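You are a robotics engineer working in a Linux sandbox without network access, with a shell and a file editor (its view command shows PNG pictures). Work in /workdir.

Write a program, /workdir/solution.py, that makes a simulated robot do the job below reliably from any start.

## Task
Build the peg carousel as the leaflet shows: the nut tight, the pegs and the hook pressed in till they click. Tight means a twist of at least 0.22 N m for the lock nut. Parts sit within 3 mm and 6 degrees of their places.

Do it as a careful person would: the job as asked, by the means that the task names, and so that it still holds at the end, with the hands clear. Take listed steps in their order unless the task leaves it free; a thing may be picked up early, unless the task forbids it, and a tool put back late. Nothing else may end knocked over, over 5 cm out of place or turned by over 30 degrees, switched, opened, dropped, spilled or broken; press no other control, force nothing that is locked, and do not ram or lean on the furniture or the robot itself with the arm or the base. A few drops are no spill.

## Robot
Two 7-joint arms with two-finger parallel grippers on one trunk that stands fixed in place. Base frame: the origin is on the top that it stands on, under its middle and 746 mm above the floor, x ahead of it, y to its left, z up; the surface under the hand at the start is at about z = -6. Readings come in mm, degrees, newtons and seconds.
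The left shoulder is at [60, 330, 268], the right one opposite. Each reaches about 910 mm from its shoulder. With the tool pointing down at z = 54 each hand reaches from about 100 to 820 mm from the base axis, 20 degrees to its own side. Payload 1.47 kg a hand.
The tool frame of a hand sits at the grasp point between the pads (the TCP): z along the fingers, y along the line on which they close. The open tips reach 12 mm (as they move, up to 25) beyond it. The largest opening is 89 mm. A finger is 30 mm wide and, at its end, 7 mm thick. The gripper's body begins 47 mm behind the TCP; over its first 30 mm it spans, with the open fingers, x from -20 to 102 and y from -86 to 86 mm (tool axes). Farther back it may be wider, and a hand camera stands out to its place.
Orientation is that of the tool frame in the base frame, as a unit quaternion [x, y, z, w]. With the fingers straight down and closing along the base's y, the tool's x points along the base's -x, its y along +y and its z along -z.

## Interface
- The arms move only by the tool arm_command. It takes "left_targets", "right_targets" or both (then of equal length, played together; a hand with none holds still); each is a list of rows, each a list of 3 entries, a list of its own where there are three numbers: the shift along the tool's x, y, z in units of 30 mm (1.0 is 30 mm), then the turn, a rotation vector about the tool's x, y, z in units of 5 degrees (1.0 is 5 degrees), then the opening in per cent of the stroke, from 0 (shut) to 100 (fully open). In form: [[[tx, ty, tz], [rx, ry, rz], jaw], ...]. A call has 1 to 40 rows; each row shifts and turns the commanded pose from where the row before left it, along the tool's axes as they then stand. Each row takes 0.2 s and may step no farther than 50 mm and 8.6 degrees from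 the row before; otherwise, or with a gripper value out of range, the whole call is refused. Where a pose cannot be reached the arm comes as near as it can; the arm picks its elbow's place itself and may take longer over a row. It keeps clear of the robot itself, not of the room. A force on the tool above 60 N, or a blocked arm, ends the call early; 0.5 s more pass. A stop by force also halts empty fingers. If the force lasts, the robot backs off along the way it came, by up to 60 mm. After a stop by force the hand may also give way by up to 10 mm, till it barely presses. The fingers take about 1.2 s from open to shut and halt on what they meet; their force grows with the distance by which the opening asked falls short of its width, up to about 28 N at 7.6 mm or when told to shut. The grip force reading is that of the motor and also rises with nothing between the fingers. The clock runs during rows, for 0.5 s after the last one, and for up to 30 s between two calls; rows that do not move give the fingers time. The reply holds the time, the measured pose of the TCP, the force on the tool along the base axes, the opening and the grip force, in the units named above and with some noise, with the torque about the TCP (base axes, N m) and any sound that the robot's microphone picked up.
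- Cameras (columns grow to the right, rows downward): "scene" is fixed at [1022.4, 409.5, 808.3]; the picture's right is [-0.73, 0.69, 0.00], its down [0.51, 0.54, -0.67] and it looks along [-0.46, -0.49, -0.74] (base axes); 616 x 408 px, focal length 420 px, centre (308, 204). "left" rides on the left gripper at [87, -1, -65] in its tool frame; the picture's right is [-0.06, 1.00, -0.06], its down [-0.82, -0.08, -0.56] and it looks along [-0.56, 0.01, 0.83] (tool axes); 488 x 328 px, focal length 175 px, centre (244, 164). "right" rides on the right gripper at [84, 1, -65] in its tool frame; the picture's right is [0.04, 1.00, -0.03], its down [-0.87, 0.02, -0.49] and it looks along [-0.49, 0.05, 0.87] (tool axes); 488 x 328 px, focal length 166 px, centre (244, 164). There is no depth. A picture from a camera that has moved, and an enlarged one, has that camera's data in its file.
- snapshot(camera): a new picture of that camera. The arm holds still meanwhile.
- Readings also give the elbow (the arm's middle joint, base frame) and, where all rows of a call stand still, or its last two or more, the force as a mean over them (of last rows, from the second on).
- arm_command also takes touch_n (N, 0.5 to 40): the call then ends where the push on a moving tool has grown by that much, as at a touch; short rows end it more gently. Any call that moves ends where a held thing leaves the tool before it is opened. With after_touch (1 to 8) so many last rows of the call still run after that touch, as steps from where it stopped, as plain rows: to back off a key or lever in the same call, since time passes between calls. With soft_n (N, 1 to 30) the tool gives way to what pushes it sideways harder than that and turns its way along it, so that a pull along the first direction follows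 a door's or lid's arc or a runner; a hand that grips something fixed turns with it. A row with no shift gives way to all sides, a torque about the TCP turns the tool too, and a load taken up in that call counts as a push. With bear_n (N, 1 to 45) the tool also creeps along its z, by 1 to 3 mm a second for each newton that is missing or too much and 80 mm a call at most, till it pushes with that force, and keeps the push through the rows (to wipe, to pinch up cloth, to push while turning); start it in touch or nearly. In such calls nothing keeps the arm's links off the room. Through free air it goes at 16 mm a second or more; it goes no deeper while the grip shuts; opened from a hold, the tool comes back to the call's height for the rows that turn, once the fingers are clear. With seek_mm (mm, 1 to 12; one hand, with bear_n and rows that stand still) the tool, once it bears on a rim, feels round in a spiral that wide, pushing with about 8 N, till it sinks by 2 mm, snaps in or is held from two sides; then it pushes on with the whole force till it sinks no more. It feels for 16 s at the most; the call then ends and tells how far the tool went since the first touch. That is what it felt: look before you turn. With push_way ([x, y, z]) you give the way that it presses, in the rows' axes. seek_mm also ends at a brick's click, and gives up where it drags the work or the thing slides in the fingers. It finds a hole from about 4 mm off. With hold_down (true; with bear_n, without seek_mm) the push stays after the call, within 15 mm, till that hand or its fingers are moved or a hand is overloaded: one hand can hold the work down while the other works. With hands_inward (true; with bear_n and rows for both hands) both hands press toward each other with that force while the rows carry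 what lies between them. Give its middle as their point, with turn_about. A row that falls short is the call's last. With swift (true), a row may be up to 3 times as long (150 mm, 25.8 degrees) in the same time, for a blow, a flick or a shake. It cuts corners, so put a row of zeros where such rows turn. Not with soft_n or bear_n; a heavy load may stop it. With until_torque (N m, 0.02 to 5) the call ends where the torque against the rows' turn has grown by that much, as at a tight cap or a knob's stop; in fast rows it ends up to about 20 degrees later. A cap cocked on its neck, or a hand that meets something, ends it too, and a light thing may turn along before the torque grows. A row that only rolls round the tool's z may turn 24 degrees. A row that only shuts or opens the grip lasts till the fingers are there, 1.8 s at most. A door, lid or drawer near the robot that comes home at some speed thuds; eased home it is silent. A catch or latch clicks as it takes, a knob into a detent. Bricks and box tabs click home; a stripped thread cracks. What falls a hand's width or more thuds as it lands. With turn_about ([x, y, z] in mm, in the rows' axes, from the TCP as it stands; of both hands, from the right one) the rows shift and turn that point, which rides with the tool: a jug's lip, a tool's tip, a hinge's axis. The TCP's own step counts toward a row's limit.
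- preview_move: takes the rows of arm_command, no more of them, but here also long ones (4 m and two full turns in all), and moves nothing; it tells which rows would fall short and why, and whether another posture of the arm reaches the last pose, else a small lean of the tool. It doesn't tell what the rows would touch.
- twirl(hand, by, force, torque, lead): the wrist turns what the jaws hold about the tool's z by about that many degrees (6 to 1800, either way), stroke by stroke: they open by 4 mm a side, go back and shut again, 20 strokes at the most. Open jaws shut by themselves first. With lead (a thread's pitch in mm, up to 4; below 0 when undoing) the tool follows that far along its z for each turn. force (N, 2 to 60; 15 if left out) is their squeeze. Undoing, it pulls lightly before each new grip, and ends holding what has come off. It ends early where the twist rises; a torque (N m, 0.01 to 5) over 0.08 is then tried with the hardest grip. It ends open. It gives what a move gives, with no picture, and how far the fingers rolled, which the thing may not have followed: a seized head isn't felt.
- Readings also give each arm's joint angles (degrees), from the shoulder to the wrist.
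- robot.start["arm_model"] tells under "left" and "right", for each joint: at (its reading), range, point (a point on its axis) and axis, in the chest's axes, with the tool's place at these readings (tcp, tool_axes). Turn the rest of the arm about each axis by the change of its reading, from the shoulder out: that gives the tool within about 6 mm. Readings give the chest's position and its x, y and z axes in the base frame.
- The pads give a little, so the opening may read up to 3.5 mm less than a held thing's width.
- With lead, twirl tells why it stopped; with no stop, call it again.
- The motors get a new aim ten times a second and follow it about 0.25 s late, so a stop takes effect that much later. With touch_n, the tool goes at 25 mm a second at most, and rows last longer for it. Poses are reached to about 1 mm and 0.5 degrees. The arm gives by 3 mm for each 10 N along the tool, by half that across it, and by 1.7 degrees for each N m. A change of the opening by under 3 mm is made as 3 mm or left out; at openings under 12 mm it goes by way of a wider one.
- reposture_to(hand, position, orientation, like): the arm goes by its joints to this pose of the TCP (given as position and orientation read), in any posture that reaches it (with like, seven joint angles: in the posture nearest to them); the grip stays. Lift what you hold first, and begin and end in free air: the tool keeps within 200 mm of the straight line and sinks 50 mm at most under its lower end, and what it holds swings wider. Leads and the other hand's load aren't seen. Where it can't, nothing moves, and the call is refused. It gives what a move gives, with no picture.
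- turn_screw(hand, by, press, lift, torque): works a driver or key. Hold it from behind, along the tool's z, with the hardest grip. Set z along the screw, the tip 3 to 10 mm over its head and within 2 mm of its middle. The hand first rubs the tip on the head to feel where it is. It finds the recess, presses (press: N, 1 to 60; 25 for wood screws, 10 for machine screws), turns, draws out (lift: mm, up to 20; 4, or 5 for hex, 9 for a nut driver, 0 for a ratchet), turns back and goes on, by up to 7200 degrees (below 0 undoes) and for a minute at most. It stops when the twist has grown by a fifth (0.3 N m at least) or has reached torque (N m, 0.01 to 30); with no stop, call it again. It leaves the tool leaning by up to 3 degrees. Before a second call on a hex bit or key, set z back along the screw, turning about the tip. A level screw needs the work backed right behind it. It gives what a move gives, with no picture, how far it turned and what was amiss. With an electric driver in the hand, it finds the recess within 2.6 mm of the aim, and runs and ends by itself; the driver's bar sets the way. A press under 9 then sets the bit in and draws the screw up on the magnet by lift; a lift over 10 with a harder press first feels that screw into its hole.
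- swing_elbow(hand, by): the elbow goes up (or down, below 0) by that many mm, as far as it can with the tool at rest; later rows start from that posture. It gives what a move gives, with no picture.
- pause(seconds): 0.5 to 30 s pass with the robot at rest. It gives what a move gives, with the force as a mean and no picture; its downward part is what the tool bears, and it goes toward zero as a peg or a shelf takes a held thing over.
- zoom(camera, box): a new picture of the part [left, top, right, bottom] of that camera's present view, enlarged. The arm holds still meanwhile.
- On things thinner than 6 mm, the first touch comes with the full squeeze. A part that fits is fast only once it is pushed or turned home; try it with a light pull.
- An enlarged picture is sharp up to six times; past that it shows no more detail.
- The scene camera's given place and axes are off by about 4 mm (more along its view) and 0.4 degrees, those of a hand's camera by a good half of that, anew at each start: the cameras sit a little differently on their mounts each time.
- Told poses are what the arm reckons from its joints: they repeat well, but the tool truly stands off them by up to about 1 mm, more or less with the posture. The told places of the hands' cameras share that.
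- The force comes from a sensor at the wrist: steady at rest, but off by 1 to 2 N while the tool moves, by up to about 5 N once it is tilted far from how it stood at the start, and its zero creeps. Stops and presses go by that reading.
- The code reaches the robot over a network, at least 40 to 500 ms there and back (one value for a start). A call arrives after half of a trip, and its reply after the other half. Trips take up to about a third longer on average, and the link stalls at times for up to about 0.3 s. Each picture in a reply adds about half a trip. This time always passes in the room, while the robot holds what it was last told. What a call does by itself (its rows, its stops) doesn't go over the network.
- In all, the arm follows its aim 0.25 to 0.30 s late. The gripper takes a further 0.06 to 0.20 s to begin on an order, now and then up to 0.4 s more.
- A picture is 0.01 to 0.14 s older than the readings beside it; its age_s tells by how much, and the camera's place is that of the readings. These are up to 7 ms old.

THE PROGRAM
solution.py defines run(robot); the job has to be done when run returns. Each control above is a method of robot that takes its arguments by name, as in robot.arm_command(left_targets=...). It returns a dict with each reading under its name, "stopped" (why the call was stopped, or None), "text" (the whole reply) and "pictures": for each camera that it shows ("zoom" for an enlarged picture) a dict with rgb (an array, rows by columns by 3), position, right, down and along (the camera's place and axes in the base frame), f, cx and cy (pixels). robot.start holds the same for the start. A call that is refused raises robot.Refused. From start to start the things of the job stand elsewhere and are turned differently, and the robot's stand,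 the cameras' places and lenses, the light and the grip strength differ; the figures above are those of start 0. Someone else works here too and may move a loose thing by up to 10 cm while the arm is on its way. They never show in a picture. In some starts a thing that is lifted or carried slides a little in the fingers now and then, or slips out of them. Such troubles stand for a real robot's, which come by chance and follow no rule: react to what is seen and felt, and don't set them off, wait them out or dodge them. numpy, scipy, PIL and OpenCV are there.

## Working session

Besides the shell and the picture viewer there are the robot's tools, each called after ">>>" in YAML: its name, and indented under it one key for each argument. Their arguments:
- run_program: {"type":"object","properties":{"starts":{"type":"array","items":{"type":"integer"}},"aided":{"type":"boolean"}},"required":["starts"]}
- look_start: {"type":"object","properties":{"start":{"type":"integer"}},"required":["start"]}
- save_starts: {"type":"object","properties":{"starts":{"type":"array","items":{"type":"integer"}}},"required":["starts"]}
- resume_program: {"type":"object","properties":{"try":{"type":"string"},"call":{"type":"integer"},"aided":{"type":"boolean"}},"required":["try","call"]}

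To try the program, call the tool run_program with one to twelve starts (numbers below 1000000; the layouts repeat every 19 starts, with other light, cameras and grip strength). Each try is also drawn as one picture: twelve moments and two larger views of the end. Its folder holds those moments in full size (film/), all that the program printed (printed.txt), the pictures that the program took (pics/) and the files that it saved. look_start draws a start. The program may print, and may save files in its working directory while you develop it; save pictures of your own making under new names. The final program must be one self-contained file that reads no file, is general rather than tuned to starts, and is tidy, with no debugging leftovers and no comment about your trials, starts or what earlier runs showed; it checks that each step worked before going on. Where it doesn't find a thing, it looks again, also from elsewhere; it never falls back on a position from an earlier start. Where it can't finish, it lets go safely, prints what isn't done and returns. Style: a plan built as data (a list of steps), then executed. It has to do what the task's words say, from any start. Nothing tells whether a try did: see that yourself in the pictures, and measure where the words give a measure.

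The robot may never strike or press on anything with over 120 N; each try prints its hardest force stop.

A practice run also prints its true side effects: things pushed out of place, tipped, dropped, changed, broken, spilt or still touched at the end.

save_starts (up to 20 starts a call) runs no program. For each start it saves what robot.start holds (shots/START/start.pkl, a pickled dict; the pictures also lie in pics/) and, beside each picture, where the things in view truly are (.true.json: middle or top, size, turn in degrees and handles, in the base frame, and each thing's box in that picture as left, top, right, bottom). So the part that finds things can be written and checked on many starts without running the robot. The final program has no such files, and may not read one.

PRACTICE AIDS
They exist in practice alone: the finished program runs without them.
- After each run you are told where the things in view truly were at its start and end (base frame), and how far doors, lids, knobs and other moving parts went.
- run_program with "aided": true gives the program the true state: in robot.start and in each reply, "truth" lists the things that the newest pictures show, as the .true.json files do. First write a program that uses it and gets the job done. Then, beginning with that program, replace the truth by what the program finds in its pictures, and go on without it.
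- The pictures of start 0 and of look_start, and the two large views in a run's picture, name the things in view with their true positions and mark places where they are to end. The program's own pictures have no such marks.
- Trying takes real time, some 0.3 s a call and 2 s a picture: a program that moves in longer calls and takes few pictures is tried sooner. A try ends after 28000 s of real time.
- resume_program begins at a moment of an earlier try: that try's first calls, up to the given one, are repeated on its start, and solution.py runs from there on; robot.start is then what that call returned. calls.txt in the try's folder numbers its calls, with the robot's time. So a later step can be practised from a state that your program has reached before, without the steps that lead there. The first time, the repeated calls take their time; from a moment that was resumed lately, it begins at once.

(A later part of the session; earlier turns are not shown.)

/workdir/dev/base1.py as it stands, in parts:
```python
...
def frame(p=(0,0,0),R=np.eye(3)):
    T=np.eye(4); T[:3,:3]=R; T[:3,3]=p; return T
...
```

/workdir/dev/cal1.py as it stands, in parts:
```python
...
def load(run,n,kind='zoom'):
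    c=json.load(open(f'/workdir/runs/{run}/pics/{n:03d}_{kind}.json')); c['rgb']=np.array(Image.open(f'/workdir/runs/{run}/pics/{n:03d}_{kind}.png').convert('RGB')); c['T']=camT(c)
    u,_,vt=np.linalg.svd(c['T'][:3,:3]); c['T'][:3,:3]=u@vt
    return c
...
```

```bash
cd /workdir && cat dev/cal0.py dev/cal1.py dev/meas.py tmp/mm.py tmp/dist.py; diff dev/base0.py dev/base1.py | cut -c1-200 | head -60
```

```text
import sys; sys.path.insert(0,'/workdir/dev')
from base0 import *
import json,cv2
from scipy.optimize import least_squares
from scipy.ndimage import map_coordinates
from PIL import Image
def load(run,n,kind='zoom'):
    c=json.load(open(f'/workdir/runs/{run}/pics/{n:03d}_{kind}.json')); c['rgb']=np.array(Image.open(f'/workdir/runs/{run}/pics/{n:03d}_{kind}.png').convert('RGB')); c['T']=camT(c)
    u,_,vt=np.linalg.svd(c['T'][:3,:3]); c['T'][:3,:3]=u@vt
    return c
def se3(v): return frame(v[:3],Rot.from_rotvec(np.radians(v[3:6])).as_matrix())
def proj(c,X,T=None):
    T=c['T'] if T is None else T
    d=(np.array(X,float)-T[:3,3])@T[:3,:3]; return d[...,:2]/d[...,2:]*c['f']+[c['cx']-.5,c['cy']-.5]
def back(c,u,v,z):
    T=c['T']; d=T[:3,:3]@[(u+.5-c['cx'])/c['f'],(v+.5-c['cy'])/c['f'],1]; return T[:3,3]+d*(z-T[2,3])/d[2]
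def sock(r,a,b):
    X=[];N=[]
    for k in range(6):
        R=rz(60*k)
        for t in np.linspace(-.75,.75,7):
            for p,n in (([r+a,t*b,0],[1,0,0]),([r-a,t*b,0],[-1,0,0]),([r+t*a,b,0],[0,1,0]),([r+t*a,-b,0],[0,-1,0])):
                X.append(R@p);N.append(R@n)
    return np.array(X),np.array(N)
if __name__=='__main__':
    V=[(0,load('006_start0',n)) for n in (5,10,15,20,25,30)]+[(1,load('006_start0',n)) for n in (67,72,77,82,87)]
    c=V[4][1]; 
    for u,v in ((262,405),(231,582)): print(back(c,u,v-328,65))
    obs=[]
    for h,c in V:
        g=c['rgb'].mean(2); m=(g>170).astype(np.uint8) if c is not V[5][1] else (g>135).astype(np.uint8)
        cs,hi=cv2.findContours(m,cv2.RETR_CCOMP,cv2.CHAIN_APPROX_NONE)
        P=np.array([back(c,*k[:,0].mean(0),65) for k,i in zip(cs,hi[0]) if i[3]>=0 and cv2.contourArea(k)>400])
        P=P[np.abs(np.linalg.norm(P[:,:2]-[543,-39],axis=1)-22)<6]
        def f(x):
            C=np.array([rz(x[2]+60*k)@[22,0,0] for k in range(6)])[:,:2]+x[:2]
            return np.linalg.norm(P[:,None,:2]-C,axis=2).min(1)
        x=least_squares(f,[543,-39,35]).x
        T=frame([x[0],x[1],65],rz(x[2])); dims=[22,5.3,5.3]
        for L in (10,6,4,3):
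            X,N=sock(*dims); Xw=X@T[:3,:3].T+T[:3,3]; Tn=np.cross([0,0,1],N)@T[:3,:3].T
            p=proj(c,Xw); t=proj(c,Xw+.1*Tn)-p; n=np.c_[t[:,1],-t[:,0]]; n/=np.linalg.norm(n,axis=1)[:,None]
            n*=np.sign(((proj(c,Xw+N@T[:3,:3].T)-p)*n).sum(1))[:,None]
            s=np.arange(-L,L+.1,.5); S=p[:,None]+s[:,None]*n[:,None]
            pr=map_coordinates(g,[S[...,1],S[...,0]],order=1); pr=np.maximum(pr,.6*pr.max(1)[:,None]) if L>3 else pr; d=pr[:,2:]-pr[:,:-2]; i=d.argmax(1); ok=d.max(1)>15
            w=np.clip(d-.4*d.max(1)[:,None],0,None)*(np.abs(np.arange(d.shape[1])-i[:,None])<4); off=(w*s[1:-1]).sum(1)/(w.sum(1)+1e-9)
            q=p+off[:,None]*n
            def f(x):
                T2=T@se3(x); X=sock(*x[6:])[0]
                return ((proj(c,X@T2[:3,:3].T+T2[:3,3])-q)*n).sum(1)[ok]
            r=least_squares(lambda y:f(np.r_[y[:6],22,y[6:]]),[0]*6+dims[1:],loss='cauchy',f_scale=.5,diff_step=None); T=T@se3(r.x); dims=[22,*r.x[6:]]
        print(h,T[:3,3].round(2),Rot.from_matrix(T[:3,:3]).as_euler('xyz',degrees=True).round(2),np.round(dims,2),np.median(np.abs(r.fun)).round(2),ok.sum())
        good=ok.copy(); good[ok]=np.abs(r.fun)<.7
        obs.append((h,c,q,n,good))
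    def F(x):
        T=frame(x[:3],rz(x[3])); X=sock(*x[4:7])[0]; Xw=X@T[:3,:3].T+T[:3,3]; out=[]
        for i,(h,c,q,n,ok) in enumerate(obs):
            Tc=c['T']@se3(x[7+6*h:13+6*h])@se3(x[19+6*i:25+6*i])
            out.append(((proj(dict(c,f=c['f']*(1+x[-1-h]/100)),Xw,Tc)-q)*n).sum(1)[ok]/.4); out.append(x[19+6*i:25+6*i]/[.3,.3,.3,.05,.05,.05])
        out.append(x[7:19]/([5]*3+[.25]*3+[5]*3+[.25]*3)); out.append(x[-2:]/float(sys.argv[1]))
        return np.concatenate(out)
    r=least_squares(F,np.r_[543,-39,65,35,22,5.3,5.3,np.zeros(14+6*len(obs))])
    sd=np.sqrt(np.diag(np.linalg.inv(r.jac.T@r.jac)))
    np.set_printoptions(suppress=True,linewidth=150)
    print(r.x[:7].round(2),sd[:7].round(2)); print(r.x[7:19].reshape(2,6).round(2),sd[7:19].round(2)); print(r.x[19:-2].reshape(-1,6).round(2),r.x[-2:],sd[-2:],r.cost)
    np.save('/workdir/tmp/cal0.npy',r.x[:19])
import sys; sys.path.insert(0,'/workdir/dev')
from base0 import *
import json,cv2
from scipy.optimize import least_squares
from scipy.ndimage import map_coordinates
from PIL import Image
def load(run,n,kind='zoom'):
    c=json.load(open(f'/workdir/runs/{run}/pics/{n:03d}_{kind}.json')); c['rgb']=np.array(Image.open(f'/workdir/runs/{run}/pics/{n:03d}_{kind}.png').convert('RGB')); c['T']=camT(c)
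    u,_,vt=np.linalg.svd(c['T'][:3,:3]); c['T'][:3,:3]=u@vt
    return c
def se3(v): return frame(v[:3],Rot.from_rotvec(np.radians(v[3:6])).as_matrix())
def proj(c,X,T=None):
    T=c['T'] if T is None else T
    d=(np.array(X,float)-T[:3,3])@T[:3,:3]; return d[...,:2]/d[...,2:]*c['f']+[c['cx']-.5,c['cy']-.5]
def back(c,u,v,z):
    T=c['T']; d=T[:3,:3]@[(u+.5-c['cx'])/c['f'],(v+.5-c['cy'])/c['f'],1]; return T[:3,3]+d*(z-T[2,3])/d[2]
def sock(r,a,b):
    X=[];N=[]
    for k in range(6):
        R=rz(60*k)
        for t in np.linspace(-.75,.75,7):
            for p,n in (([r+a,t*b,0],[1,0,0]),([r-a,t*b,0],[-1,0,0]),([r+t*a,b,0],[0,1,0]),([r+t*a,-b,0],[0,-1,0])):
                X.append(R@p);N.append(R@n)
    return np.array(X),np.array(N)
if __name__=='__main__':
    V=[(0,load('006_start0',n)) for n in (5,10,15,20,25,30)]+[(1,load('006_start0',n)) for n in (67,72,77,82,87)]
    V+=[(0,load('007_start0',n)) for n in [5, 8, 11, 13, 15, 18, 20]]+[(1,load('007_start0',n)) for n in [30, 34, 36, 39, 41, 43, 46]]
    c=V[4][1]; 
    for u,v in ((262,405),(231,582)): print(back(c,u,v-328,65))
    obs=[]
    for h,c in V:
        g=c['rgb'].mean(2); m=(g>170).astype(np.uint8) if c is not V[5][1] else (g>135).astype(np.uint8)
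        cs,hi=cv2.findContours(m,cv2.RETR_CCOMP,cv2.CHAIN_APPROX_NONE)
        P=np.array([back(c,*k[:,0].mean(0),65) for k,i in zip(cs,hi[0]) if i[3]>=0 and cv2.contourArea(k)>200])
        P=P[np.abs(np.linalg.norm(P[:,:2]-[543,-39],axis=1)-22)<6]
        def f(x):
            C=np.array([rz(x[2]+60*k)@[22,0,0] for k in range(6)])[:,:2]+x[:2]
            return np.linalg.norm(P[:,None,:2]-C,axis=2).min(1)
        x=least_squares(f,[*P[:,:2].mean(0),26]).x
        T=frame([x[0],x[1],65],rz(x[2])); dims=[22,5.3,5.3]
        for L in (10,6,4,3):
            X,N=sock(*dims); Xw=X@T[:3,:3].T+T[:3,3]; Tn=np.cross([0,0,1],N)@T[:3,:3].T
            p=proj(c,Xw); t=proj(c,Xw+.1*Tn)-p; n=np.c_[t[:,1],-t[:,0]]; n/=np.linalg.norm(n,axis=1)[:,None]
            n*=np.sign(((proj(c,Xw+N@T[:3,:3].T)-p)*n).sum(1))[:,None]
            s=np.arange(-L,L+.1,.5); S=p[:,None]+s[:,None]*n[:,None]
            pr=map_coordinates(g,[S[...,1],S[...,0]],order=1); pr=np.maximum(pr,.6*pr.max(1)[:,None]) if L>3 else pr; d=pr[:,2:]-pr[:,:-2]; i=d.argmax(1); ok=d.max(1)>15
            w=np.clip(d-.4*d.max(1)[:,None],0,None)*(np.abs(np.arange(d.shape[1])-i[:,None])<4); off=(w*s[1:-1]).sum(1)/(w.sum(1)+1e-9)
            q=p+off[:,None]*n
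            def f(x):
                T2=T@se3(x); X=sock(*x[6:])[0]
                return ((proj(c,X@T2[:3,:3].T+T2[:3,3])-q)*n).sum(1)[ok]
            r=least_squares(lambda y:f(np.r_[y[:6],22,y[6:]]),[0]*6+dims[1:],loss='cauchy',f_scale=.5,diff_step=None); T=T@se3(r.x); dims=[22,*r.x[6:]]
        print(h,T[:3,3].round(2),Rot.from_matrix(T[:3,:3]).as_euler('xyz',degrees=True).round(2),np.round(dims,2),np.median(np.abs(r.fun)).round(2),ok.sum())
        good=ok.copy(); good[ok]=np.abs(r.fun)<.7
        if abs(dims[1]-4.85)<.1: obs.append((h,c,q,n,good))
    def F(x):
        T=frame(x[:3],rz(x[3])); X=sock(*x[4:7])[0]; Xw=X@T[:3,:3].T+T[:3,3]; out=[]
        for i,(h,c,q,n,ok) in enumerate(obs):
            Tc=c['T']@se3(x[7+6*h:13+6*h])@se3(x[19+6*i:25+6*i])
            out.append(((proj(dict(c,f=c['f']*(1+x[-1-h]/100)),Xw,Tc)-q)*n).sum(1)[ok]/.4); out.append(x[19+6*i:25+6*i]/[.3,.3,.3,.05,.05,.05])
        out.append(x[7:19]/([5]*3+[.25]*3+[5]*3+[.25]*3)); out.append(x[-2:]/float(sys.argv[1]))
        return np.concatenate(out)
    r=least_squares(F,np.r_[543,-39,65,26,22,5.3,5.3,np.zeros(14+6*len(obs))])
    sd=np.sqrt(np.diag(np.linalg.inv(r.jac.T@r.jac)))
    np.set_printoptions(suppress=True,linewidth=150)
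    print(r.x[:7].round(2),sd[:7].round(2)); print(r.x[7:19].reshape(2,6).round(2),sd[7:19].round(2)); print(r.x[19:-2].reshape(-1,6).round(2),r.x[-2:],sd[-2:],r.cost)
    np.save('/workdir/tmp/cal0.npy',r.x[:19])
from cal0 import *
x=np.load('/workdir/tmp/cal0.npy')
OFF={'right':se3(x[7:13]),'left':se3(x[13:19])}
def L(run,n,h,kind='zoom'):
    c=load(run,n,kind)
    if h: c['T']=c['T']@OFF[h]
    return c
def ortho(c,T,x0,x1,y0,y1,s,grid=10):
    xs=np.arange(x0,x1,1/s); ys=np.arange(y1,y0,-1/s); X,Y=np.meshgrid(xs,ys)
    P=np.stack([X,Y,0*X],-1)@T[:3,:3].T+T[:3,3]; p=proj(c,P).astype(np.float32)
    im=cv2.remap(c['rgb'],p[...,0],p[...,1],cv2.INTER_CUBIC); im=(255*(im/255.)**.7).astype(np.uint8); ov=im.copy()
    for v in range(int(np.ceil(x0/grid))*grid,int(x1),grid):
        u=int(round((v-x0)*s)); cv2.line(ov,(u,0),(u,len(ys)),(0,255,0),1)
    for v in range(int(np.ceil(y0/grid))*grid,int(y1),grid):
        u=int(round((y1-v)*s)); cv2.line(ov,(0,u),(len(xs),u),(0,255,0),1)
    im=cv2.addWeighted(im,.7,ov,.3,0)
    for v in range(int(np.ceil(x0/grid))*grid,int(x1),grid): cv2.putText(im,str(v),(int((v-x0)*s)+1,12),0,.38,(255,0,255),1)
    for v in range(int(np.ceil(y0/grid))*grid,int(y1),grid): cv2.putText(im,str(v),(1,int((y1-v)*s)-2),0,.38,(255,0,255),1)
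    return im
def save(ims,f,cols):
    w=max(i.shape[1] for i in ims);h=max(i.shape[0] for i in ims)
    M=np.zeros((h*((len(ims)+cols-1)//cols),w*cols,3),np.uint8)
    for i,m in enumerate(ims): M[h*(i//cols):h*(i//cols)+m.shape[0],w*(i%cols):w*(i%cols)+m.shape[1]]=m
    Image.fromarray(M).save(f)
import sys
from PIL import Image
out=sys.argv[1]; n=int(sys.argv[2]); fs=sys.argv[3:]
ims=[Image.open(f).convert('RGB') for f in fs]
w=max(i.width for i in ims);h=max(i.height for i in ims)
M=Image.new('RGB',(w*n,h*((len(ims)+n-1)//n)))
for i,m in enumerate(ims): M.paste(m,(w*(i%n),h*(i//n)))
M.save(out)
import json,glob,pickle
for s in range(int(__import__("sys").argv[1]),int(__import__("sys").argv[2])):
    T={}
    for c in ('scene','left','right'):
        for t in json.load(open(f'shots/{s}/pics/000_{c}.true.json'))['things']:
            T[(t['name'],tuple(t['centre']))]=t
    d=pickle.load(open(f'shots/{s}/start.pkl','rb'))
    print('start',s,d['left_position'],d['right_position'])
    a=[t for t in T.values() if 'arm' in t['name']]
    print('  arms', ' '.join('(%d,%d,%d y%d t%d)'%(*t['centre'],t['yaw'],t['tilt']) for t in a))
    a=[t for t in T.values() if 'peg' in t['name']]
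    print('  pegs',len(a),'z',[t['centre'][2] for t in a if t['tilt']<10][0], ' '.join('(%d,%d,%d y%d t%d)'%(*t['centre'],t['yaw'],t['tilt']) for t in a if t['tilt']>=10))
    o=[t for t in T.values() if 'peg' not in t['name'] and 'arm' not in t['name']]
    if o: print('  other',o)
116a117,125
> B=frame([542.24,-39.29,66],rz(85.81))
> def W(*p): return B[:3,:3]@np.array(p,float)+B[:3,3]
> def still(b,h,n=1,**kw):
>     b.last=b.r.arm_command(**{h+'_targets':[[[0,0,0],[0,0,0],b.jaw[h]]]*n},**kw); b.show(h,'still %s'%kw); extra(b)
> def extra(b): print('    ',{k:v for k,v in b.last.items() if not k.startswith(('left_','right_','chest','left j','right j')) and k not in('text','pictures','truth','time','stopped')})
> START={'stopped': None, 'time': 0.0, 'left_position': [341.1, 192.3, 361.3], 'left_orientation': [0.0, 1.0, -0.001, 0.001], 'left_contact_force': [0.0, 0.0, 0.0], 'left_torque': [0.0, 0.0, 0.0], 'le
> def roll(b,h,a,step=24,dz=0,**kw):
>     n=int(np.ceil(abs(a)/step)); j0=b.last[h+'_joint angles'][6]
>     b.last=b.r.arm_command(**{h+'_targets':[[[0,0,dz/n/30],[0,0,a/n/5],b.jaw[h]]]*n},**kw); b.show(h,'roll %s'%a); print('      ',b.last[h+'_torque'],b.last[h+'_joint angles'],b.last['right_contact_
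```

View /workdir/start0/pics/000_scene.png

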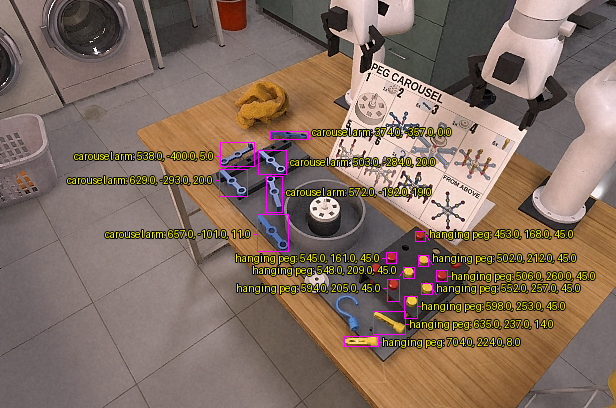

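```bash
cd /workdir && python3 tmp/dist.py 0 19 | cut -c1-260; ls runs; ls tmp | head -80
```

```text
start 0 [341.1, 192.3, 361.3] [359.8, -154.8, 332.1]
  arms (629,-293,20 y86 t0) (657,-101,11 y84 t8) (572,-192,19 y-118 t2) (503,-284,20 y86 t0) (374,-357,0 y136 t17) (538,-400,5 y-3 t180)
  pegs 10 z 45.0 (704,224,8 y49 t71) (635,237,14 y-80 t85)
start 1 [356.9, 161.3, 347.5] [433.6, -329.5, 357.2]
  arms (586,-306,19 y86 t20) (686,-115,1 y109 t2) (544,-245,17 y81 t0) (503,-238,17 y81 t0) (555,-136,7 y17 t8) (420,-225,17 y81 t0)
  pegs 10 z 41.0 (669,217,10 y2 t85) (768,278,-2 y-178 t83) (499,168,10 y177 t85) (465,314,5 y-167 t71) (695,273,10 y83 t85)
start 2 [475.7, 426.8, 315.9] [461.4, -36.0, 346.8]
  arms (563,-134,25 y-98 t3) (516,-100,25 y77 t0) (475,-91,25 y77 t0) (457,9,16 y-20 t8) (393,-72,25 y77 t0) (352,-63,25 y77 t0)
  pegs 10 z 50.0 (644,336,19 y-134 t85) (449,493,18 y77 t83) (635,406,19 y-151 t85) (592,309,19 y163 t85)
start 3 [424.8, 185.6, 306.2] [351.9, -172.1, 379.0]
  arms (637,-277,20 y98 t0) (563,-226,19 y-98 t3) (459,-207,10 y175 t8) (512,-294,20 y98 t0) (470,-299,20 y98 t0) (453,-393,5 y-164 t15)
  pegs 10 z 44.0 (613,172,8 y14 t71) (522,261,13 y-89 t85) (554,170,13 y-132 t85) (527,210,13 y178 t85) (455,101,13 y-2 t85)
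start 4 [422.7, 189.3, 294.6] [364.2, -143.7, 319.9]
  arms (645,-307,17 y-99 t3) (583,-292,18 y97 t0) (541,-297,18 y97 t0) (623,-115,8 y100 t8) (459,-204,8 y-174 t8) (416,-311,18 y97 t0)
  pegs 10 z 42.0 (590,192,11 y-98 t85) (539,195,11 y-154 t85) (575,153,11 y-81 t85) (404,91,11 y-169 t85)
start 5 [364.5, 142.9, 343.3] [355.0, -164.8, 348.5]
  arms (640,-295,19 y94 t0) (598,-298,19 y94 t0) (511,-303,9 y157 t8) (686,-382,-2 y21 t13) (617,-188,9 y-150 t8) (380,-349,4 y90 t180)
  pegs 10 z 43.0 (569,242,12 y30 t85) (574,181,12 y-168 t85)
start 6 [381.1, 90.7, 345.8] [389.1, -251.0, 323.7]
  arms (552,-434,18 y68 t90) (505,-371,20 y75 t0) (508,-249,10 y163 t8) (299,-432,5 y-1 t180) (415,-418,19 y3 t7) (398,-205,10 y98 t8)
  pegs 10 z 44.0 (659,69,13 y-124 t85) (569,30,13 y165 t85) (600,117,13 y112 t85)
start 7 [303.7, 246.9, 397.8] [510.3, -2.4, 318.6]
  arms (701,-79,5 y134 t17) (699,-239,9 y165 t147) (600,-139,19 y99 t0) (558,-145,19 y99 t0) (532,-28,10 y30 t8) (449,-210,4 y-99 t15)
  pegs 10 z 44.0 
start 8 [361.6, 150.7, 378.6] [368.7, -131.6, 330.5]
  arms (608,-309,26 y-103 t3) (566,-280,26 y85 t0) (525,-276,26 y85 t0) (483,-272,26 y85 t0) (468,-163,16 y-9 t8) (407,-249,26 y67 t0)
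  pegs 10 z 51.0 (417,216,19 y-88 t85) (643,170,19 y134 t85) (633,212,19 y11 t85)
start 9 [418.8, 196.2, 291.0] [434.8, -156.1, 297.2]
  arms (673,-251,4 y-86 t180) (605,-104,9 y110 t8) (523,-236,19 y91 t0) (481,-236,19 y91 t0) (416,-123,9 y-38 t8) (363,-293,10 y-114 t99)
  pegs 10 z 44.0 (577,177,12 y-84 t85) (564,226,12 y-104 t85) (634,221,7 y-57 t72) (564,295,12 y-170 t85)
start 10 [498.1, 252.3, 315.3] [382.0, -87.4, 324.3]
  arms (568,-237,24 y79 t0) (527,-229,24 y79 t0) (486,-221,24 y79 t0) (444,-213,24 y79 t0) (403,-205,24 y79 t0) (362,-198,24 y79 t0)
  pegs 10 z 49.0 (634,298,17 y-98 t85) (437,202,17 y140 t85) (651,222,17 y14 t85)
start 11 [387.5, 57.7, 330.8] [375.4, -270.1, 318.8]
  arms (537,-374,26 y57 t4) (520,-520,4 y-7 t8) (481,-362,26 y76 t3) (635,-207,10 y42 t15) (383,-421,26 y77 t0) (337,-354,25 y59 t3)
  pegs 10 z 50.0 (417,94,14 y-131 t99) (692,105,19 y-13 t84)
start 12 [368.2, 133.1, 323.1] [364.9, -142.3, 343.5]
  arms (566,-296,22 y81 t0) (525,-290,22 y81 t0) (592,-192,9 y-13 t13) (442,-277,22 y81 t0) (401,-270,22 y81 t0) (359,-263,22 y81 t0)
  pegs 10 z 47.0 (621,252,16 y-179 t85) (615,210,16 y-15 t85) (647,158,16 y-91 t85) (403,272,10 y-177 t71) (396,153,15 y-171 t84)
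start 13 [315.4, 231.8, 397.9] [383.1, -84.7, 362.4]
  arms (666,-208,10 y116 t90) (576,-152,20 y101 t0) (524,-141,20 y106 t2) (622,-6,4 y125 t2) (490,-247,17 y86 t13) (411,-183,20 y101 t0)
  pegs 10 z 45.0 (480,395,14 y34 t85) (539,291,14 y-155 t85) (494,310,14 y-179 t85)
start 14 [477.0, 445.0, 358.6] [390.2, 30.5, 299.5]
  arms (640,50,5 y26 t13) (622,-79,17 y104 t0) (708,-114,8 y-22 t25) (541,-99,17 y104 t0) (464,-209,1 y21 t2) (449,-74,17 y46 t0)
  pegs 10 z 42.0 (372,276,10 y-177 t85) (530,418,10 y162 t85) (559,327,10 y4 t85)
start 15 [412.9, 338.2, 375.0] [384.1, -77.4, 307.2]
  arms (676,-147,21 y-92 t2) (609,-140,22 y118 t0) (647,-37,9 y43 t15) (540,-177,22 y105 t0) (485,-171,21 y92 t2) (459,-236,22 y107 t0)
  pegs 10 z 47.0 (547,296,15 y-87 t85) (529,252,15 y161 t85)
start 16 [375.2, 112.7, 388.0] [353.4, -169.0, 380.2]
  arms (550,-342,22 y85 t0) (508,-338,22 y85 t0) (466,-334,22 y85 t0) (507,-448,8 y23 t90) (400,-221,12 y-32 t8) (340,-322,22 y85 t0)
  pegs 10 z 46.0 (600,110,15 y-118 t85) (623,174,15 y98 t85) (525,63,15 y-9 t85)
start 17 [347.0, 181.9, 378.3] [363.6, -146.5, 334.4]
  arms (610,-273,21 y88 t0) (568,-272,21 y88 t0) (494,-203,16 y98 t14) (633,-163,6 y27 t17) (438,-257,20 y138 t3) (391,-320,21 y77 t18)
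  pegs 10 z 45.0 (599,173,14 y-120 t85) (397,147,14 y-75 t85)
start 18 [362.3, 148.2, 385.3] [369.6, -129.3, 353.1]
  arms (649,-289,26 y91 t0) (676,-139,10 y-165 t2) (578,-239,26 y-114 t3) (469,-195,16 y170 t8) (481,-293,26 y91 t0) (439,-294,26 y91 t0)
  pegs 10 z 50.0 (604,216,19 y123 t83) (600,252,19 y-108 t85) (366,126,7 y-5 t83)
002_start1
003_start0
005_start0
006_start0
007_start0
008_start0
009_start0
010_start0
011_start0
a.png
b.png
cal0.npy
dist.py
m0.png
m1.png
m2.png
mm.py
mont.py
```

```bash
mkdir -p /workdir/src && cd /workdir && cat > src/a_base.py <<'EOF'
"""Builds the peg carousel: arms, lock nut, yellow pegs, red pegs, hook.

Lengths are in mm, angles in degrees; poses are 4x4 matrices in the base frame.
"""
from functools import lru_cache
from itertools import product

import cv2
import numpy as np
from numpy.linalg import inv, norm
from scipy.optimize import least_squares
from scipy.spatial.transform import Rotation


class Trouble(Exception):
    """A step did not work out."""


# ---------------------------------------------------------------- poses

def pose(position=(0, 0, 0), axes=np.eye(3)):
    out = np.eye(4)
    out[:3, :3], out[:3, 3] = axes, position
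    return out


def shift(x=0.0, y=0.0, z=0.0):
    return pose((x, y, z))


def twist(v):
    """The pose with shift v[:3] and rotation vector v[3:6]."""
    return pose(v[:3], cv2.Rodrigues(np.radians(np.asarray(v[3:6], float)))[0])


def turn(x=0.0, y=0.0, z=0.0):
    return twist((0, 0, 0, x, y, z))


def untwist(T):
    return np.r_[T[:3, 3], np.degrees(Rotation.from_matrix(T[:3, :3]).as_rotvec())]


def apply(T, points):
    return np.asarray(points, float) @ T[:3, :3].T + T[:3, 3]


def heading(v):
    return np.degrees(np.arctan2(v[1], v[0]))


def wrap(angle, period=360):
    return (angle + period / 2) % period - period / 2


def arccos(c):
    return np.degrees(np.arccos(np.clip(c, -1, 1)))


DOWN = turn(y=180)


# ---------------------------------------------------------------- arm kinematics

def read_pose(reply, side):
    return pose(reply[side + "_position"], Rotation.from_quat(reply[side + "_orientation"]).as_matrix())


class Chain:
    """Forward and inverse kinematics of one arm, for many postures at once (radians)."""

    WRIST = 247

    def __init__(self, start, side):
        model, chest = start["arm_model"][side], np.array(start["chest axes"])
        self.zero = np.radians(model["at"])
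        self.low, self.high = np.radians(model["range"]).T
        self.points = np.array(model["point"]) @ chest + start["chest position"]
        self.axes = np.array(model["axis"]) @ chest
        self.axes /= norm(self.axes, axis=1)[:, None]
        self.cross = [np.cross(np.eye(3), axis) for axis in self.axes]
        self.tool = read_pose(start, side)

    def forward(self, Q):
        """Tool poses, and each joint's point and axis."""
        T = np.tile(np.eye(4), (len(Q), 1, 1))
        R, t = T[:, :3, :3], T[:, :3, 3]
        points, axes = np.zeros((2, len(Q), 7, 3))
        for j, K in enumerate(self.cross):
            points[:, j], axes[:, j] = R @ self.points[j] + t, R @ self.axes[j]
            a = (Q[:, j] - self.zero[j])[:, None, None]
            R = R @ (np.eye(3) + np.sin(a) * K + (1 - np.cos(a)) * (K @ K))
            t = points[:, j] - R @ self.points[j]
        T[:, :3, :3], T[:, :3, 3] = R, t
        return T @ self.tool, points, axes

    def solve(self, goals):
        """Elbow-up postures for tool poses, and which of them are well within reach."""
        goals = np.reshape(goals, (-1, 4, 4))
        wrist = goals[:, :3, 3] - self.WRIST * goals[:, :3, 2] - self.points[0]
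        Q = np.tile(np.radians([0, 10, 0, 80, 0, 70, 0]), (len(goals), 1))
        Q[:, 0] = np.arctan2(wrist[:, 1], wrist[:, 0]) * self.axes[0, 2]
        rest = self.forward(Q)[0][:, :3, :3].transpose(0, 2, 1) @ goals[:, :3, :3]
        Q[:, 6] = np.arctan2(rest[:, 1, 0] - rest[:, 0, 1], rest[:, 0, 0] + rest[:, 1, 1])
        Q[:, 6] *= np.sign(self.axes[6] @ self.tool[:3, 2])
        for i in range(30):
            T, points, axes = self.forward(Q)
            spin = Rotation.from_matrix(goals[:, :3, :3] @ T[:, :3, :3].transpose(0, 2, 1)).as_rotvec()
            error = np.c_[(goals[:, :3, 3] - T[:, :3, 3]) / 300, spin]
            J = np.concatenate([np.cross(axes, T[:, None, :3, 3] - points) / 300, axes], 2)
            ease = -Q * np.array([0, 0, 0.3, 0, 0.05, 0, 0]) * (i < 22)
            left = error - np.einsum("njk,nj->nk", J, ease)
            step = ease + (J @ np.linalg.solve(J.transpose(0, 2, 1) @ J + 2e-3 * np.eye(6), left[..., None]))[..., 0]
            Q += step / np.maximum(1, np.abs(step).max(1) / 0.3)[:, None]
            Q[:, 6] = wrap(Q[:, 6], 2 * np.pi)
            Q[:, :6] = np.clip(Q[:, :6], self.low[:6] + np.radians([8, 8, 8, 25, 8, 8]), self.high[:6] - np.radians(8))
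        return Q, (norm(error, axis=1) < 0.003) & (np.abs(Q[:, 6]) < self.high[6] - np.radians(15))
EOF
cat > tmp/hub1.py <<'EOF'
import sys,pickle; sys.path.insert(0,'/workdir/src')
from a_base import *
from PIL import Image
class Photo:
    def __init__(s,p,fix=np.eye(4)):
        s.rgb=p['rgb']; s.f=p['f']; s.centre=np.array([p['cx'],p['cy']])-.5
        s.T=pose(p['position'],Rotation.from_matrix(np.c_[p['right'],p['down'],p['along']]).as_matrix())@fix
    def project(s,X):
        d=(np.asarray(X,float)-s.T[:3,3])@s.T[:3,:3]
        return d[...,:2]/np.maximum(d[...,2:],5)*s.f+s.centre
    def sample(s,im,X):
        p=s.project(X).astype(np.float32); return cv2.remap(im,p[...,0],p[...,1],cv2.INTER_LINEAR)
ims=[]
for st in range(39):
    d=pickle.load(open(f'shots/{st}/start.pkl','rb')); out=[]
    for h in ('left','right','scene'):
        ph=Photo(d['pictures'][h])
        G=np.stack([*np.meshgrid(np.arange(250,850,2.),np.arange(-450,450,2.),indexing='ij')],-1); G=np.dstack([G,np.full(G.shape[:2],66.)])
        im=ph.sample(ph.rgb.min(2),G)
        r=np.hypot(*np.mgrid[-28:29,-28:29])*2
        t=((r<36)*(1-.35*(abs(r-24)<5))).astype(np.float32)
        sc=cv2.matchTemplate(im.astype(np.float32),t,cv2.TM_CCOEFF_NORMED)
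        sc[cv2.matchTemplate(im.astype(np.float32),t,cv2.TM_CCOEFF)<20*((t-t.mean())**2).sum()]=0
        for k in range(2):
            i,j=np.unravel_index(sc.argmax(),sc.shape); out.append('%d,%d:%.2f'%(*G[i+28,j+28,:2],sc[i,j])); cv2.circle(sc,(int(j),int(i)),20,0,-1)
        out.append('|')
    print(st,*out)
EOF
python3 tmp/hub1.py
```

```text
0 542,-40:0.89 354,278:0.67 | 542,-40:0.90 418,-168:0.62 | 540,-42:0.88 684,90:0.61 |
1 554,0:0.89 380,306:0.62 | 562,-2:0.87 444,-360:0.51 | 560,-6:0.81 760,-338:0.74 |
2 514,148:0.87 626,204:0.56 | 514,158:0.88 458,250:0.50 | 510,154:0.86 676,206:0.54 |
3 500,-44:0.90 384,322:0.61 | 498,-50:0.90 382,292:0.47 | 498,-48:0.89 650,-42:0.55 |
4 488,-50:0.81 386,314:0.60 | 490,-56:0.86 532,52:0.53 | 498,-50:0.85 600,110:0.62 |
5 516,-52:0.88 788,-42:0.53 | 520,-54:0.88 412,-194:0.54 | 516,-50:0.89 514,-362:0.63 |
6 504,-114:0.89 634,-4:0.47 | 508,-118:0.85 588,-24:0.52 | 520,-126:0.85 664,-222:0.61 |
7 540,102:0.90 598,-82:0.50 | 540,100:0.88 400,-234:0.57 | 538,106:0.90 692,56:0.51 |
8 528,-30:0.88 568,110:0.54 | 534,-20:0.86 770,-284:0.60 | 522,-36:0.87 622,116:0.60 |
9 494,12:0.89 392,134:0.55 | 494,8:0.89 514,-144:0.57 | 492,16:0.88 650,188:0.63 |
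10 510,24:0.90 398,-30:0.54 | 516,26:0.90 382,-88:0.58 | 510,30:0.85 628,72:0.62 |
11 510,-160:0.87 378,172:0.54 | 512,-156:0.87 374,-272:0.55 | 510,-168:0.87 466,-14:0.56 |
12 498,-36:0.90 478,330:0.50 | 504,-38:0.90 762,-318:0.53 | 500,-30:0.90 426,-326:0.54 |
13 464,80:0.85 470,220:0.53 | 470,76:0.89 440,-80:0.45 | 468,78:0.86 528,244:0.59 |
14 500,148:0.89 602,286:0.66 | 502,146:0.90 572,246:0.55 | 502,156:0.81 668,220:0.60 |
15 496,62:0.86 424,-30:0.49 | 496,64:0.89 418,-86:0.56 | 490,66:0.87 778,168:0.55 |
16 468,-86:0.90 572,-18:0.52 | 468,-90:0.89 568,-284:0.50 | 470,-82:0.85 620,-346:0.58 |
17 510,-18:0.90 322,284:0.70 | 514,-24:0.89 394,-152:0.65 | 518,-20:0.88 748,-306:0.74 |
18 544,-50:0.88 332,252:0.65 | 542,-44:0.88 466,50:0.58 | 530,-48:0.87 526,-364:0.58 |
19 542,-38:0.91 614,88:0.58 | 538,-40:0.91 612,50:0.62 | 564,-38:0.88 704,82:0.64 |
20 556,4:0.86 426,-66:0.48 | 566,-6:0.86 604,-392:0.49 | 572,8:0.86 716,114:0.56 |
21 508,150:0.86 424,312:0.56 | 516,154:0.87 396,370:0.51 | 496,146:0.88 652,200:0.55 |
22 498,-42:0.89 384,324:0.62 | 500,-46:0.89 524,74:0.51 | 502,-58:0.82 714,-286:0.53 |
23 492,-52:0.86 396,296:0.57 | 492,-58:0.86 792,390:0.53 | 496,-62:0.86 604,18:0.57 |
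24 522,-52:0.89 400,68:0.60 | 516,-56:0.89 408,-192:0.60 | 524,-48:0.88 326,-342:0.60 |
25 504,-114:0.89 546,254:0.58 | 508,-118:0.88 454,-24:0.57 | 502,-114:0.88 664,-172:0.63 |
26 534,104:0.87 404,222:0.61 | 540,102:0.87 348,-234:0.59 | 544,102:0.88 688,-150:0.55 |
27 534,-30:0.88 430,108:0.59 | 536,-28:0.86 580,78:0.59 | 526,-22:0.87 792,-116:0.68 |
28 494,10:0.90 598,174:0.65 | 498,10:0.89 570,108:0.56 | 508,12:0.81 672,82:0.60 |
29 510,24:0.87 366,352:0.68 | 512,28:0.86 378,-90:0.57 | 510,38:0.82 660,72:0.55 |
30 510,-160:0.85 376,180:0.67 | 514,-156:0.87 376,-276:0.60 | 520,-156:0.85 484,-6:0.59 |
31 500,-34:0.88 390,382:0.55 | 502,-38:0.89 374,-148:0.57 | 496,-28:0.85 412,-172:0.53 |
32 466,80:0.90 336,180:0.62 | 468,78:0.89 386,-70:0.59 | 468,84:0.88 782,-118:0.70 |
33 502,152:0.88 418,74:0.49 | 504,144:0.89 436,-4:0.56 | 512,138:0.87 662,204:0.58 |
34 498,66:0.90 406,202:0.52 | 498,64:0.90 316,-294:0.61 | 494,64:0.90 562,-244:0.59 |
35 466,-86:0.85 368,42:0.50 | 466,-88:0.85 752,-364:0.49 | 470,-86:0.87 412,62:0.52 |
36 514,-24:0.89 452,360:0.54 | 516,-22:0.90 400,-150:0.55 | 518,-18:0.86 682,-68:0.62 |
37 540,-48:0.89 442,82:0.55 | 546,-44:0.89 470,54:0.62 | 530,-36:0.89 488,114:0.58 |
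38 538,-34:0.90 630,86:0.62 | 544,-42:0.89 638,38:0.64 | 542,-36:0.83 734,-198:0.59 |
```

```bash
cd /workdir && cat > dev/collect.py <<'EOF'

import pickle,time
class Photo:
    def __init__(s,p,fix=np.eye(4)):
        s.rgb=p['rgb']; s.f=p['f']; s.centre=np.array([p['cx'],p['cy']])-.5
        s.T=pose(p['position'],Rotation.from_matrix(np.c_[p['right'],p['down'],p['along']]).as_matrix())@fix
    def project(s,X):
        d=(np.asarray(X,float)-s.T[:3,3])@s.T[:3,:3]
        return d[...,:2]/np.maximum(d[...,2:],5)*s.f+s.centre
    def sample(s,im,X):
        p=s.project(X).astype(np.float32); return cv2.remap(im,p[...,0],p[...,1],cv2.INTER_LINEAR)
def spot(ph):
    G=np.stack([*np.meshgrid(np.arange(250,850,2.),np.arange(-450,450,2.),indexing='ij')],-1); G=np.dstack([G,np.full(G.shape[:2],66.)])
    im=ph.sample(ph.rgb.min(2),G).astype(np.float32)
    r=np.hypot(*np.mgrid[-28:29,-28:29])*2
    t=((r<36)*(1-.35*(abs(r-24)<5))).astype(np.float32)
    sc=cv2.matchTemplate(im,t,cv2.TM_CCOEFF_NORMED)
    sc[cv2.matchTemplate(im,t,cv2.TM_CCOEFF)<20*((t-t.mean())**2).sum()]=0
    i,j=np.unravel_index(sc.argmax(),sc.shape); return sc[i,j],G[i+28,j+28]
def vantage(P,az,pol,d):
    return pose(P)@turn(z=az)@turn(y=pol)@shift(z=d)@turn(x=180)@turn(y=20)@shift(-85,0,65)
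def run(robot):
    t0=time.time()
    st=robot.start; last=st; out=[]
    hub=max((spot(Photo(st['pictures'][h])) for h in ('left','right')),key=lambda a:a[0])[1]
    ch={h:Chain(st,h) for h in ('left','right')}
    def jump(h,T):
        nonlocal last
        Q,ok=ch[h].solve(T)
        if not ok[0]: print('noik',h,T[:3,3].round(),np.degrees(Q[0]).round()); return False
        q0=np.array(last[h+'_joint angles']); t=last['time']
        try: last=robot.reposture_to(hand=h,position=T[:3,3].tolist(),orientation=Rotation.from_matrix(T[:3,:3]).as_quat().tolist(),like=np.degrees(Q[0]).tolist())
        except robot.Refused as e: print('refused',h,T[:3,3].round(),q0,np.degrees(Q[0]).round(),e); return False
        out.append(('jump',h,T,q0,np.degrees(Q[0]),last[h+'_joint angles'],last['time']-t,read_pose(last,h)))
        if last['stopped']: print(h,T[:3,3].round(),last['stopped'])
        return True
    def shot(tag,h,P,k,n=1):
        ph=Photo(st['pictures'][h]); tool=None
        if h!='scene': tool=read_pose(last,h); ph.T=tool@inv(ch[h].tool)@ph.T
        size=np.array(ph.rgb.shape[1::-1]); half=size/k*n/2
        c=np.clip(ph.project(P),half,size-half)-half; tiles=[]
        for j in range(n):
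            for i in range(n):
                a=c+size/k*[i,j]; r=robot.zoom(camera=h,box=[*map(float,a),*map(float,a+size/k)]); tiles.append(r['pictures']['zoom']); truth.extend(r.get('truth') or [])
        out.append((tag,h,tool,tiles,{k:v for k,v in last.items() if k!='pictures'}))
    truth=[]
    park={h:vantage(hub,s*75,58,440) for h,s in (('left',1),('right',-1))}
    for h in ch: jump(h,pose((430,330*(1 if h=='left' else -1),350))@turn(z=-90*(1 if h=='left' else -1))@DOWN); jump(h,park[h])
    shot('scene','scene',hub+[-120,0,40],1.7)
    for h,s in (('left',1),('right',-1)):
        shot('cal',h,hub,6)
        for az,pol,d in ((s*100,-15,300),(s*10,45,230),(-s*80,20,240),(0,-15,260)):
            if jump(h,vantage(hub,az,pol,d)): shot('cal',h,hub,5)
        C=hub+[10,s*265,-50]
        for az,pol,d in ((-s*70,28,400),(0,0,430),(s*25,30,380)):
            if jump(h,vantage(C,az,pol,d)): shot('survey',h,C,3,2)
        jump(h,park[h])
    pickle.dump(dict(start=st,hub=hub,out=out,truth=truth),open('data.pkl','wb'))
    print(round(time.time()-t0),last['time'])
EOF
cat src/a_base.py dev/collect.py > solution.py
```

```text
(no output)
```

>>> run_program:
  starts: [0,1]
  aided: true

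```text
start 0: the program ran to its end; ended at 63 s after 47 calls; force stops 0; side effects: none; picture: runs/012_start0/film.png
truly, at the start (base frame, mm): carousel arm middle [629.0, -293.0, 20.0], turned 86.0 degrees; carousel arm middle [657.0, -101.0, 11.0], turned 84.0 degrees; carousel arm middle [572.0, -192.0, 19.0], turned -118.0 degrees; carousel arm middle [503.0, -284.0, 20.0], turned 86.0 degrees; carousel arm middle [374.0, -357.0, 0.0], turned 136.0 degrees; carousel arm middle [538.0, -400.0, 5.0], turned -3.0 degrees; hanging peg middle [704.0, 224.0, 8.0], turned 49.0 degrees; hanging peg middle [548.0, 209.0, 45.0], turned 79.0 degrees; hanging peg middle [635.0, 237.0, 14.0], turned -80.0 degrees; hanging peg middle [552.0, 257.0, 45.0], turned 139.0 degrees; hanging peg middle [598.0, 253.0, 45.0], turned 70.0 degrees; hanging peg middle [502.0, 212.0, 45.0], turned 84.0 degrees; hanging peg middle [506.0, 260.0, 45.0], turned -81.0 degrees; hanging peg middle [453.0, 168.0, 45.0], turned 89.0 degrees; hanging peg middle [594.0, 205.0, 45.0], turned 45.0 degrees; hanging peg middle [545.0, 161.0, 45.0], turned -171.0 degrees
truly, at the end (base frame, mm): carousel arm middle [629.0, -293.0, 20.0], turned 86.0 degrees; carousel arm middle [657.0, -101.0, 11.0], turned 84.0 degrees; carousel arm middle [572.0, -192.0, 19.0], turned -118.0 degrees; carousel arm middle [503.0, -284.0, 20.0], turned 86.0 degrees; carousel arm middle [374.0, -357.0, 0.0], turned 136.0 degrees; carousel arm middle [538.0, -400.0, 5.0], turned -3.0 degrees; hanging peg middle [704.0, 224.0, 8.0], turned 49.0 degrees; hanging peg middle [548.0, 209.0, 45.0], turned 79.0 degrees; hanging peg middle [635.0, 237.0, 14.0], turned -80.0 degrees; hanging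 peg middle [552.0, 257.0, 45.0], turned 139.0 degrees; hanging peg middle [598.0, 253.0, 45.0], turned 70.0 degrees; hanging peg middle [502.0, 212.0, 45.0], turned 84.0 degrees; hanging peg middle [506.0, 260.0, 45.0], turned -81.0 degrees; hanging peg middle [453.0, 168.0, 45.0], turned 89.0 degrees; hanging peg middle [594.0, 205.0, 45.0], turned 45.0 degrees; hanging peg middle [545.0, 161.0, 45.0], turned -171.0 degrees
noik left [ 561. -148.  254.] [ 55.  63. -23.  22.  -1. 115. 138.]
noik left [599. -30. 206.] [ 26.  70.  15.  22.   3. 116.  45.]
noik right [561.  68. 254.] [ 52.  63. -25.  22.  -1. 118. 133.]
noik right [599. -50. 206.] [ 21.  63.   3.  23.  12. 115.  36.]
49 62.4

start 1: the program ran to its end; ended at 50 s after 47 calls; force stops 0; side effects: none; picture: runs/012_start1/film.png
truly, at the start (base frame, mm): carousel arm middle [586.0, -306.0, 19.0], turned 86.0 degrees; carousel arm middle [686.0, -115.0, 1.0], turned 109.0 degrees; carousel arm middle [544.0, -245.0, 17.0], turned 81.0 degrees; carousel arm middle [503.0, -238.0, 17.0], turned 81.0 degrees; carousel arm middle [555.0, -136.0, 7.0], turned 17.0 degrees; carousel arm middle [420.0, -225.0, 17.0], turned 81.0 degrees; hanging peg middle [628.0, 193.0, 41.0], turned 174.0 degrees; hanging peg middle [553.0, 303.0, 41.0], turned 66.0 degrees; hanging peg middle [492.0, 216.0, 41.0], turned -50.0 degrees; hanging peg middle [669.0, 217.0, 10.0], turned 2.0 degrees; hanging peg middle [768.0, 278.0, -2.0], turned -178.0 degrees; hanging peg middle [499.0, 168.0, 10.0], turned 177.0 degrees; hanging peg middle [465.0, 314.0, 5.0], turned -167.0 degrees; hanging peg middle [538.0, 208.0, 41.0], turned 22.0 degrees; hanging peg middle [695.0, 273.0, 10.0], turned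 83.0 degrees; hanging peg middle [598.0, 296.0, 41.0], turned -159.0 degrees
truly, at the end (base frame, mm): carousel arm middle [586.0, -306.0, 19.0], turned 86.0 degrees; carousel arm middle [686.0, -115.0, 1.0], turned 109.0 degrees; carousel arm middle [544.0, -245.0, 17.0], turned 81.0 degrees; carousel arm middle [503.0, -238.0, 17.0], turned 81.0 degrees; carousel arm middle [555.0, -136.0, 7.0], turned 17.0 degrees; carousel arm middle [420.0, -225.0, 17.0], turned 81.0 degrees; hanging peg middle [628.0, 193.0, 41.0], turned 174.0 degrees; hanging peg middle [553.0, 303.0, 41.0], turned 66.0 degrees; hanging peg middle [492.0, 216.0, 41.0], turned -50.0 degrees; hanging peg middle [669.0, 217.0, 10.0], turned 2.0 degrees; hanging peg middle [768.0, 278.0, -2.0], turned -178.0 degrees; hanging peg middle [499.0, 168.0, 10.0], turned 177.0 degrees; hanging peg middle [465.0, 314.0, 5.0], turned -167.0 degrees; hanging peg middle [538.0, 208.0, 41.0], turned 22.0 degrees; hanging peg middle [695.0, 273.0, 10.0], turned 83.0 degrees; hanging peg middle [598.0, 296.0, 41.0], turned -159.0 degrees
noik left [ 573. -108.  254.] [ 53.  63. -25.  22.  -1. 116. 135.]
noik left [611.  10. 206.] [ 23.  71.  14.  22.   3. 118.  41.]
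noik right [573. 108. 254.] [ 53.  63. -25.  22.  -1. 116. 135.]
noik right [611. -10. 206.] [ 23.  71.  14.  22.   2. 118.  41.]
44 50.4
```

```bash
cd /workdir; ls -la --time-style=full-iso runs/01[2-9]*/ | head -40
```

```text
runs/012_start0/:
total 18352
drwxr-xr-x  4 agent agent     4096 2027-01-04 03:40:13.910302252 +0000 .
drwxr-xr-x 13 agent agent     4096 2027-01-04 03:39:18.070299897 +0000 ..
-rw-r--r--  1 agent agent      822 1970-01-01 00:00:00.000000000 +0000 calls.txt
-rw-r--r--  1 agent agent 17023005 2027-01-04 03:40:08.062302005 +0000 data.pkl
drwxr-xr-x  2 agent agent     4096 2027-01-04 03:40:13.902302251 +0000 film
-rw-r--r--  1 agent agent  1728826 1970-01-01 00:00:00.000000000 +0000 film.png
drwxr-xr-x  2 agent agent     4096 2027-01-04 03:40:06.597067713 +0000 pics
-rw-r--r--  1 agent agent      269 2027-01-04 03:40:08.062302005 +0000 printed.txt
-rw-r--r--  1 agent agent     7828 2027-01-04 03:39:18.068922603 +0000 solution.py

runs/012_start1/:
total 18248
drwxr-xr-x  4 agent agent     4096 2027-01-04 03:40:08.130302008 +0000 .
drwxr-xr-x 13 agent agent     4096 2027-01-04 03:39:18.070299897 +0000 ..
-rw-r--r--  1 agent agent      822 1970-01-01 00:00:00.000000000 +0000 calls.txt
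-rw-r--r--  1 agent agent 17022975 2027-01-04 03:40:02.698301779 +0000 data.pkl
drwxr-xr-x  2 agent agent     4096 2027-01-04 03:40:08.122302008 +0000 film
-rw-r--r--  1 agent agent  1629844 1970-01-01 00:00:00.000000000 +0000 film.png
drwxr-xr-x  2 agent agent     4096 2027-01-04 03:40:01.543579698 +0000 pics
-rw-r--r--  1 agent agent      269 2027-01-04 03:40:02.698301779 +0000 printed.txt
-rw-r--r--  1 agent agent     7828 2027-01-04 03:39:18.075885718 +0000 solution.py
```

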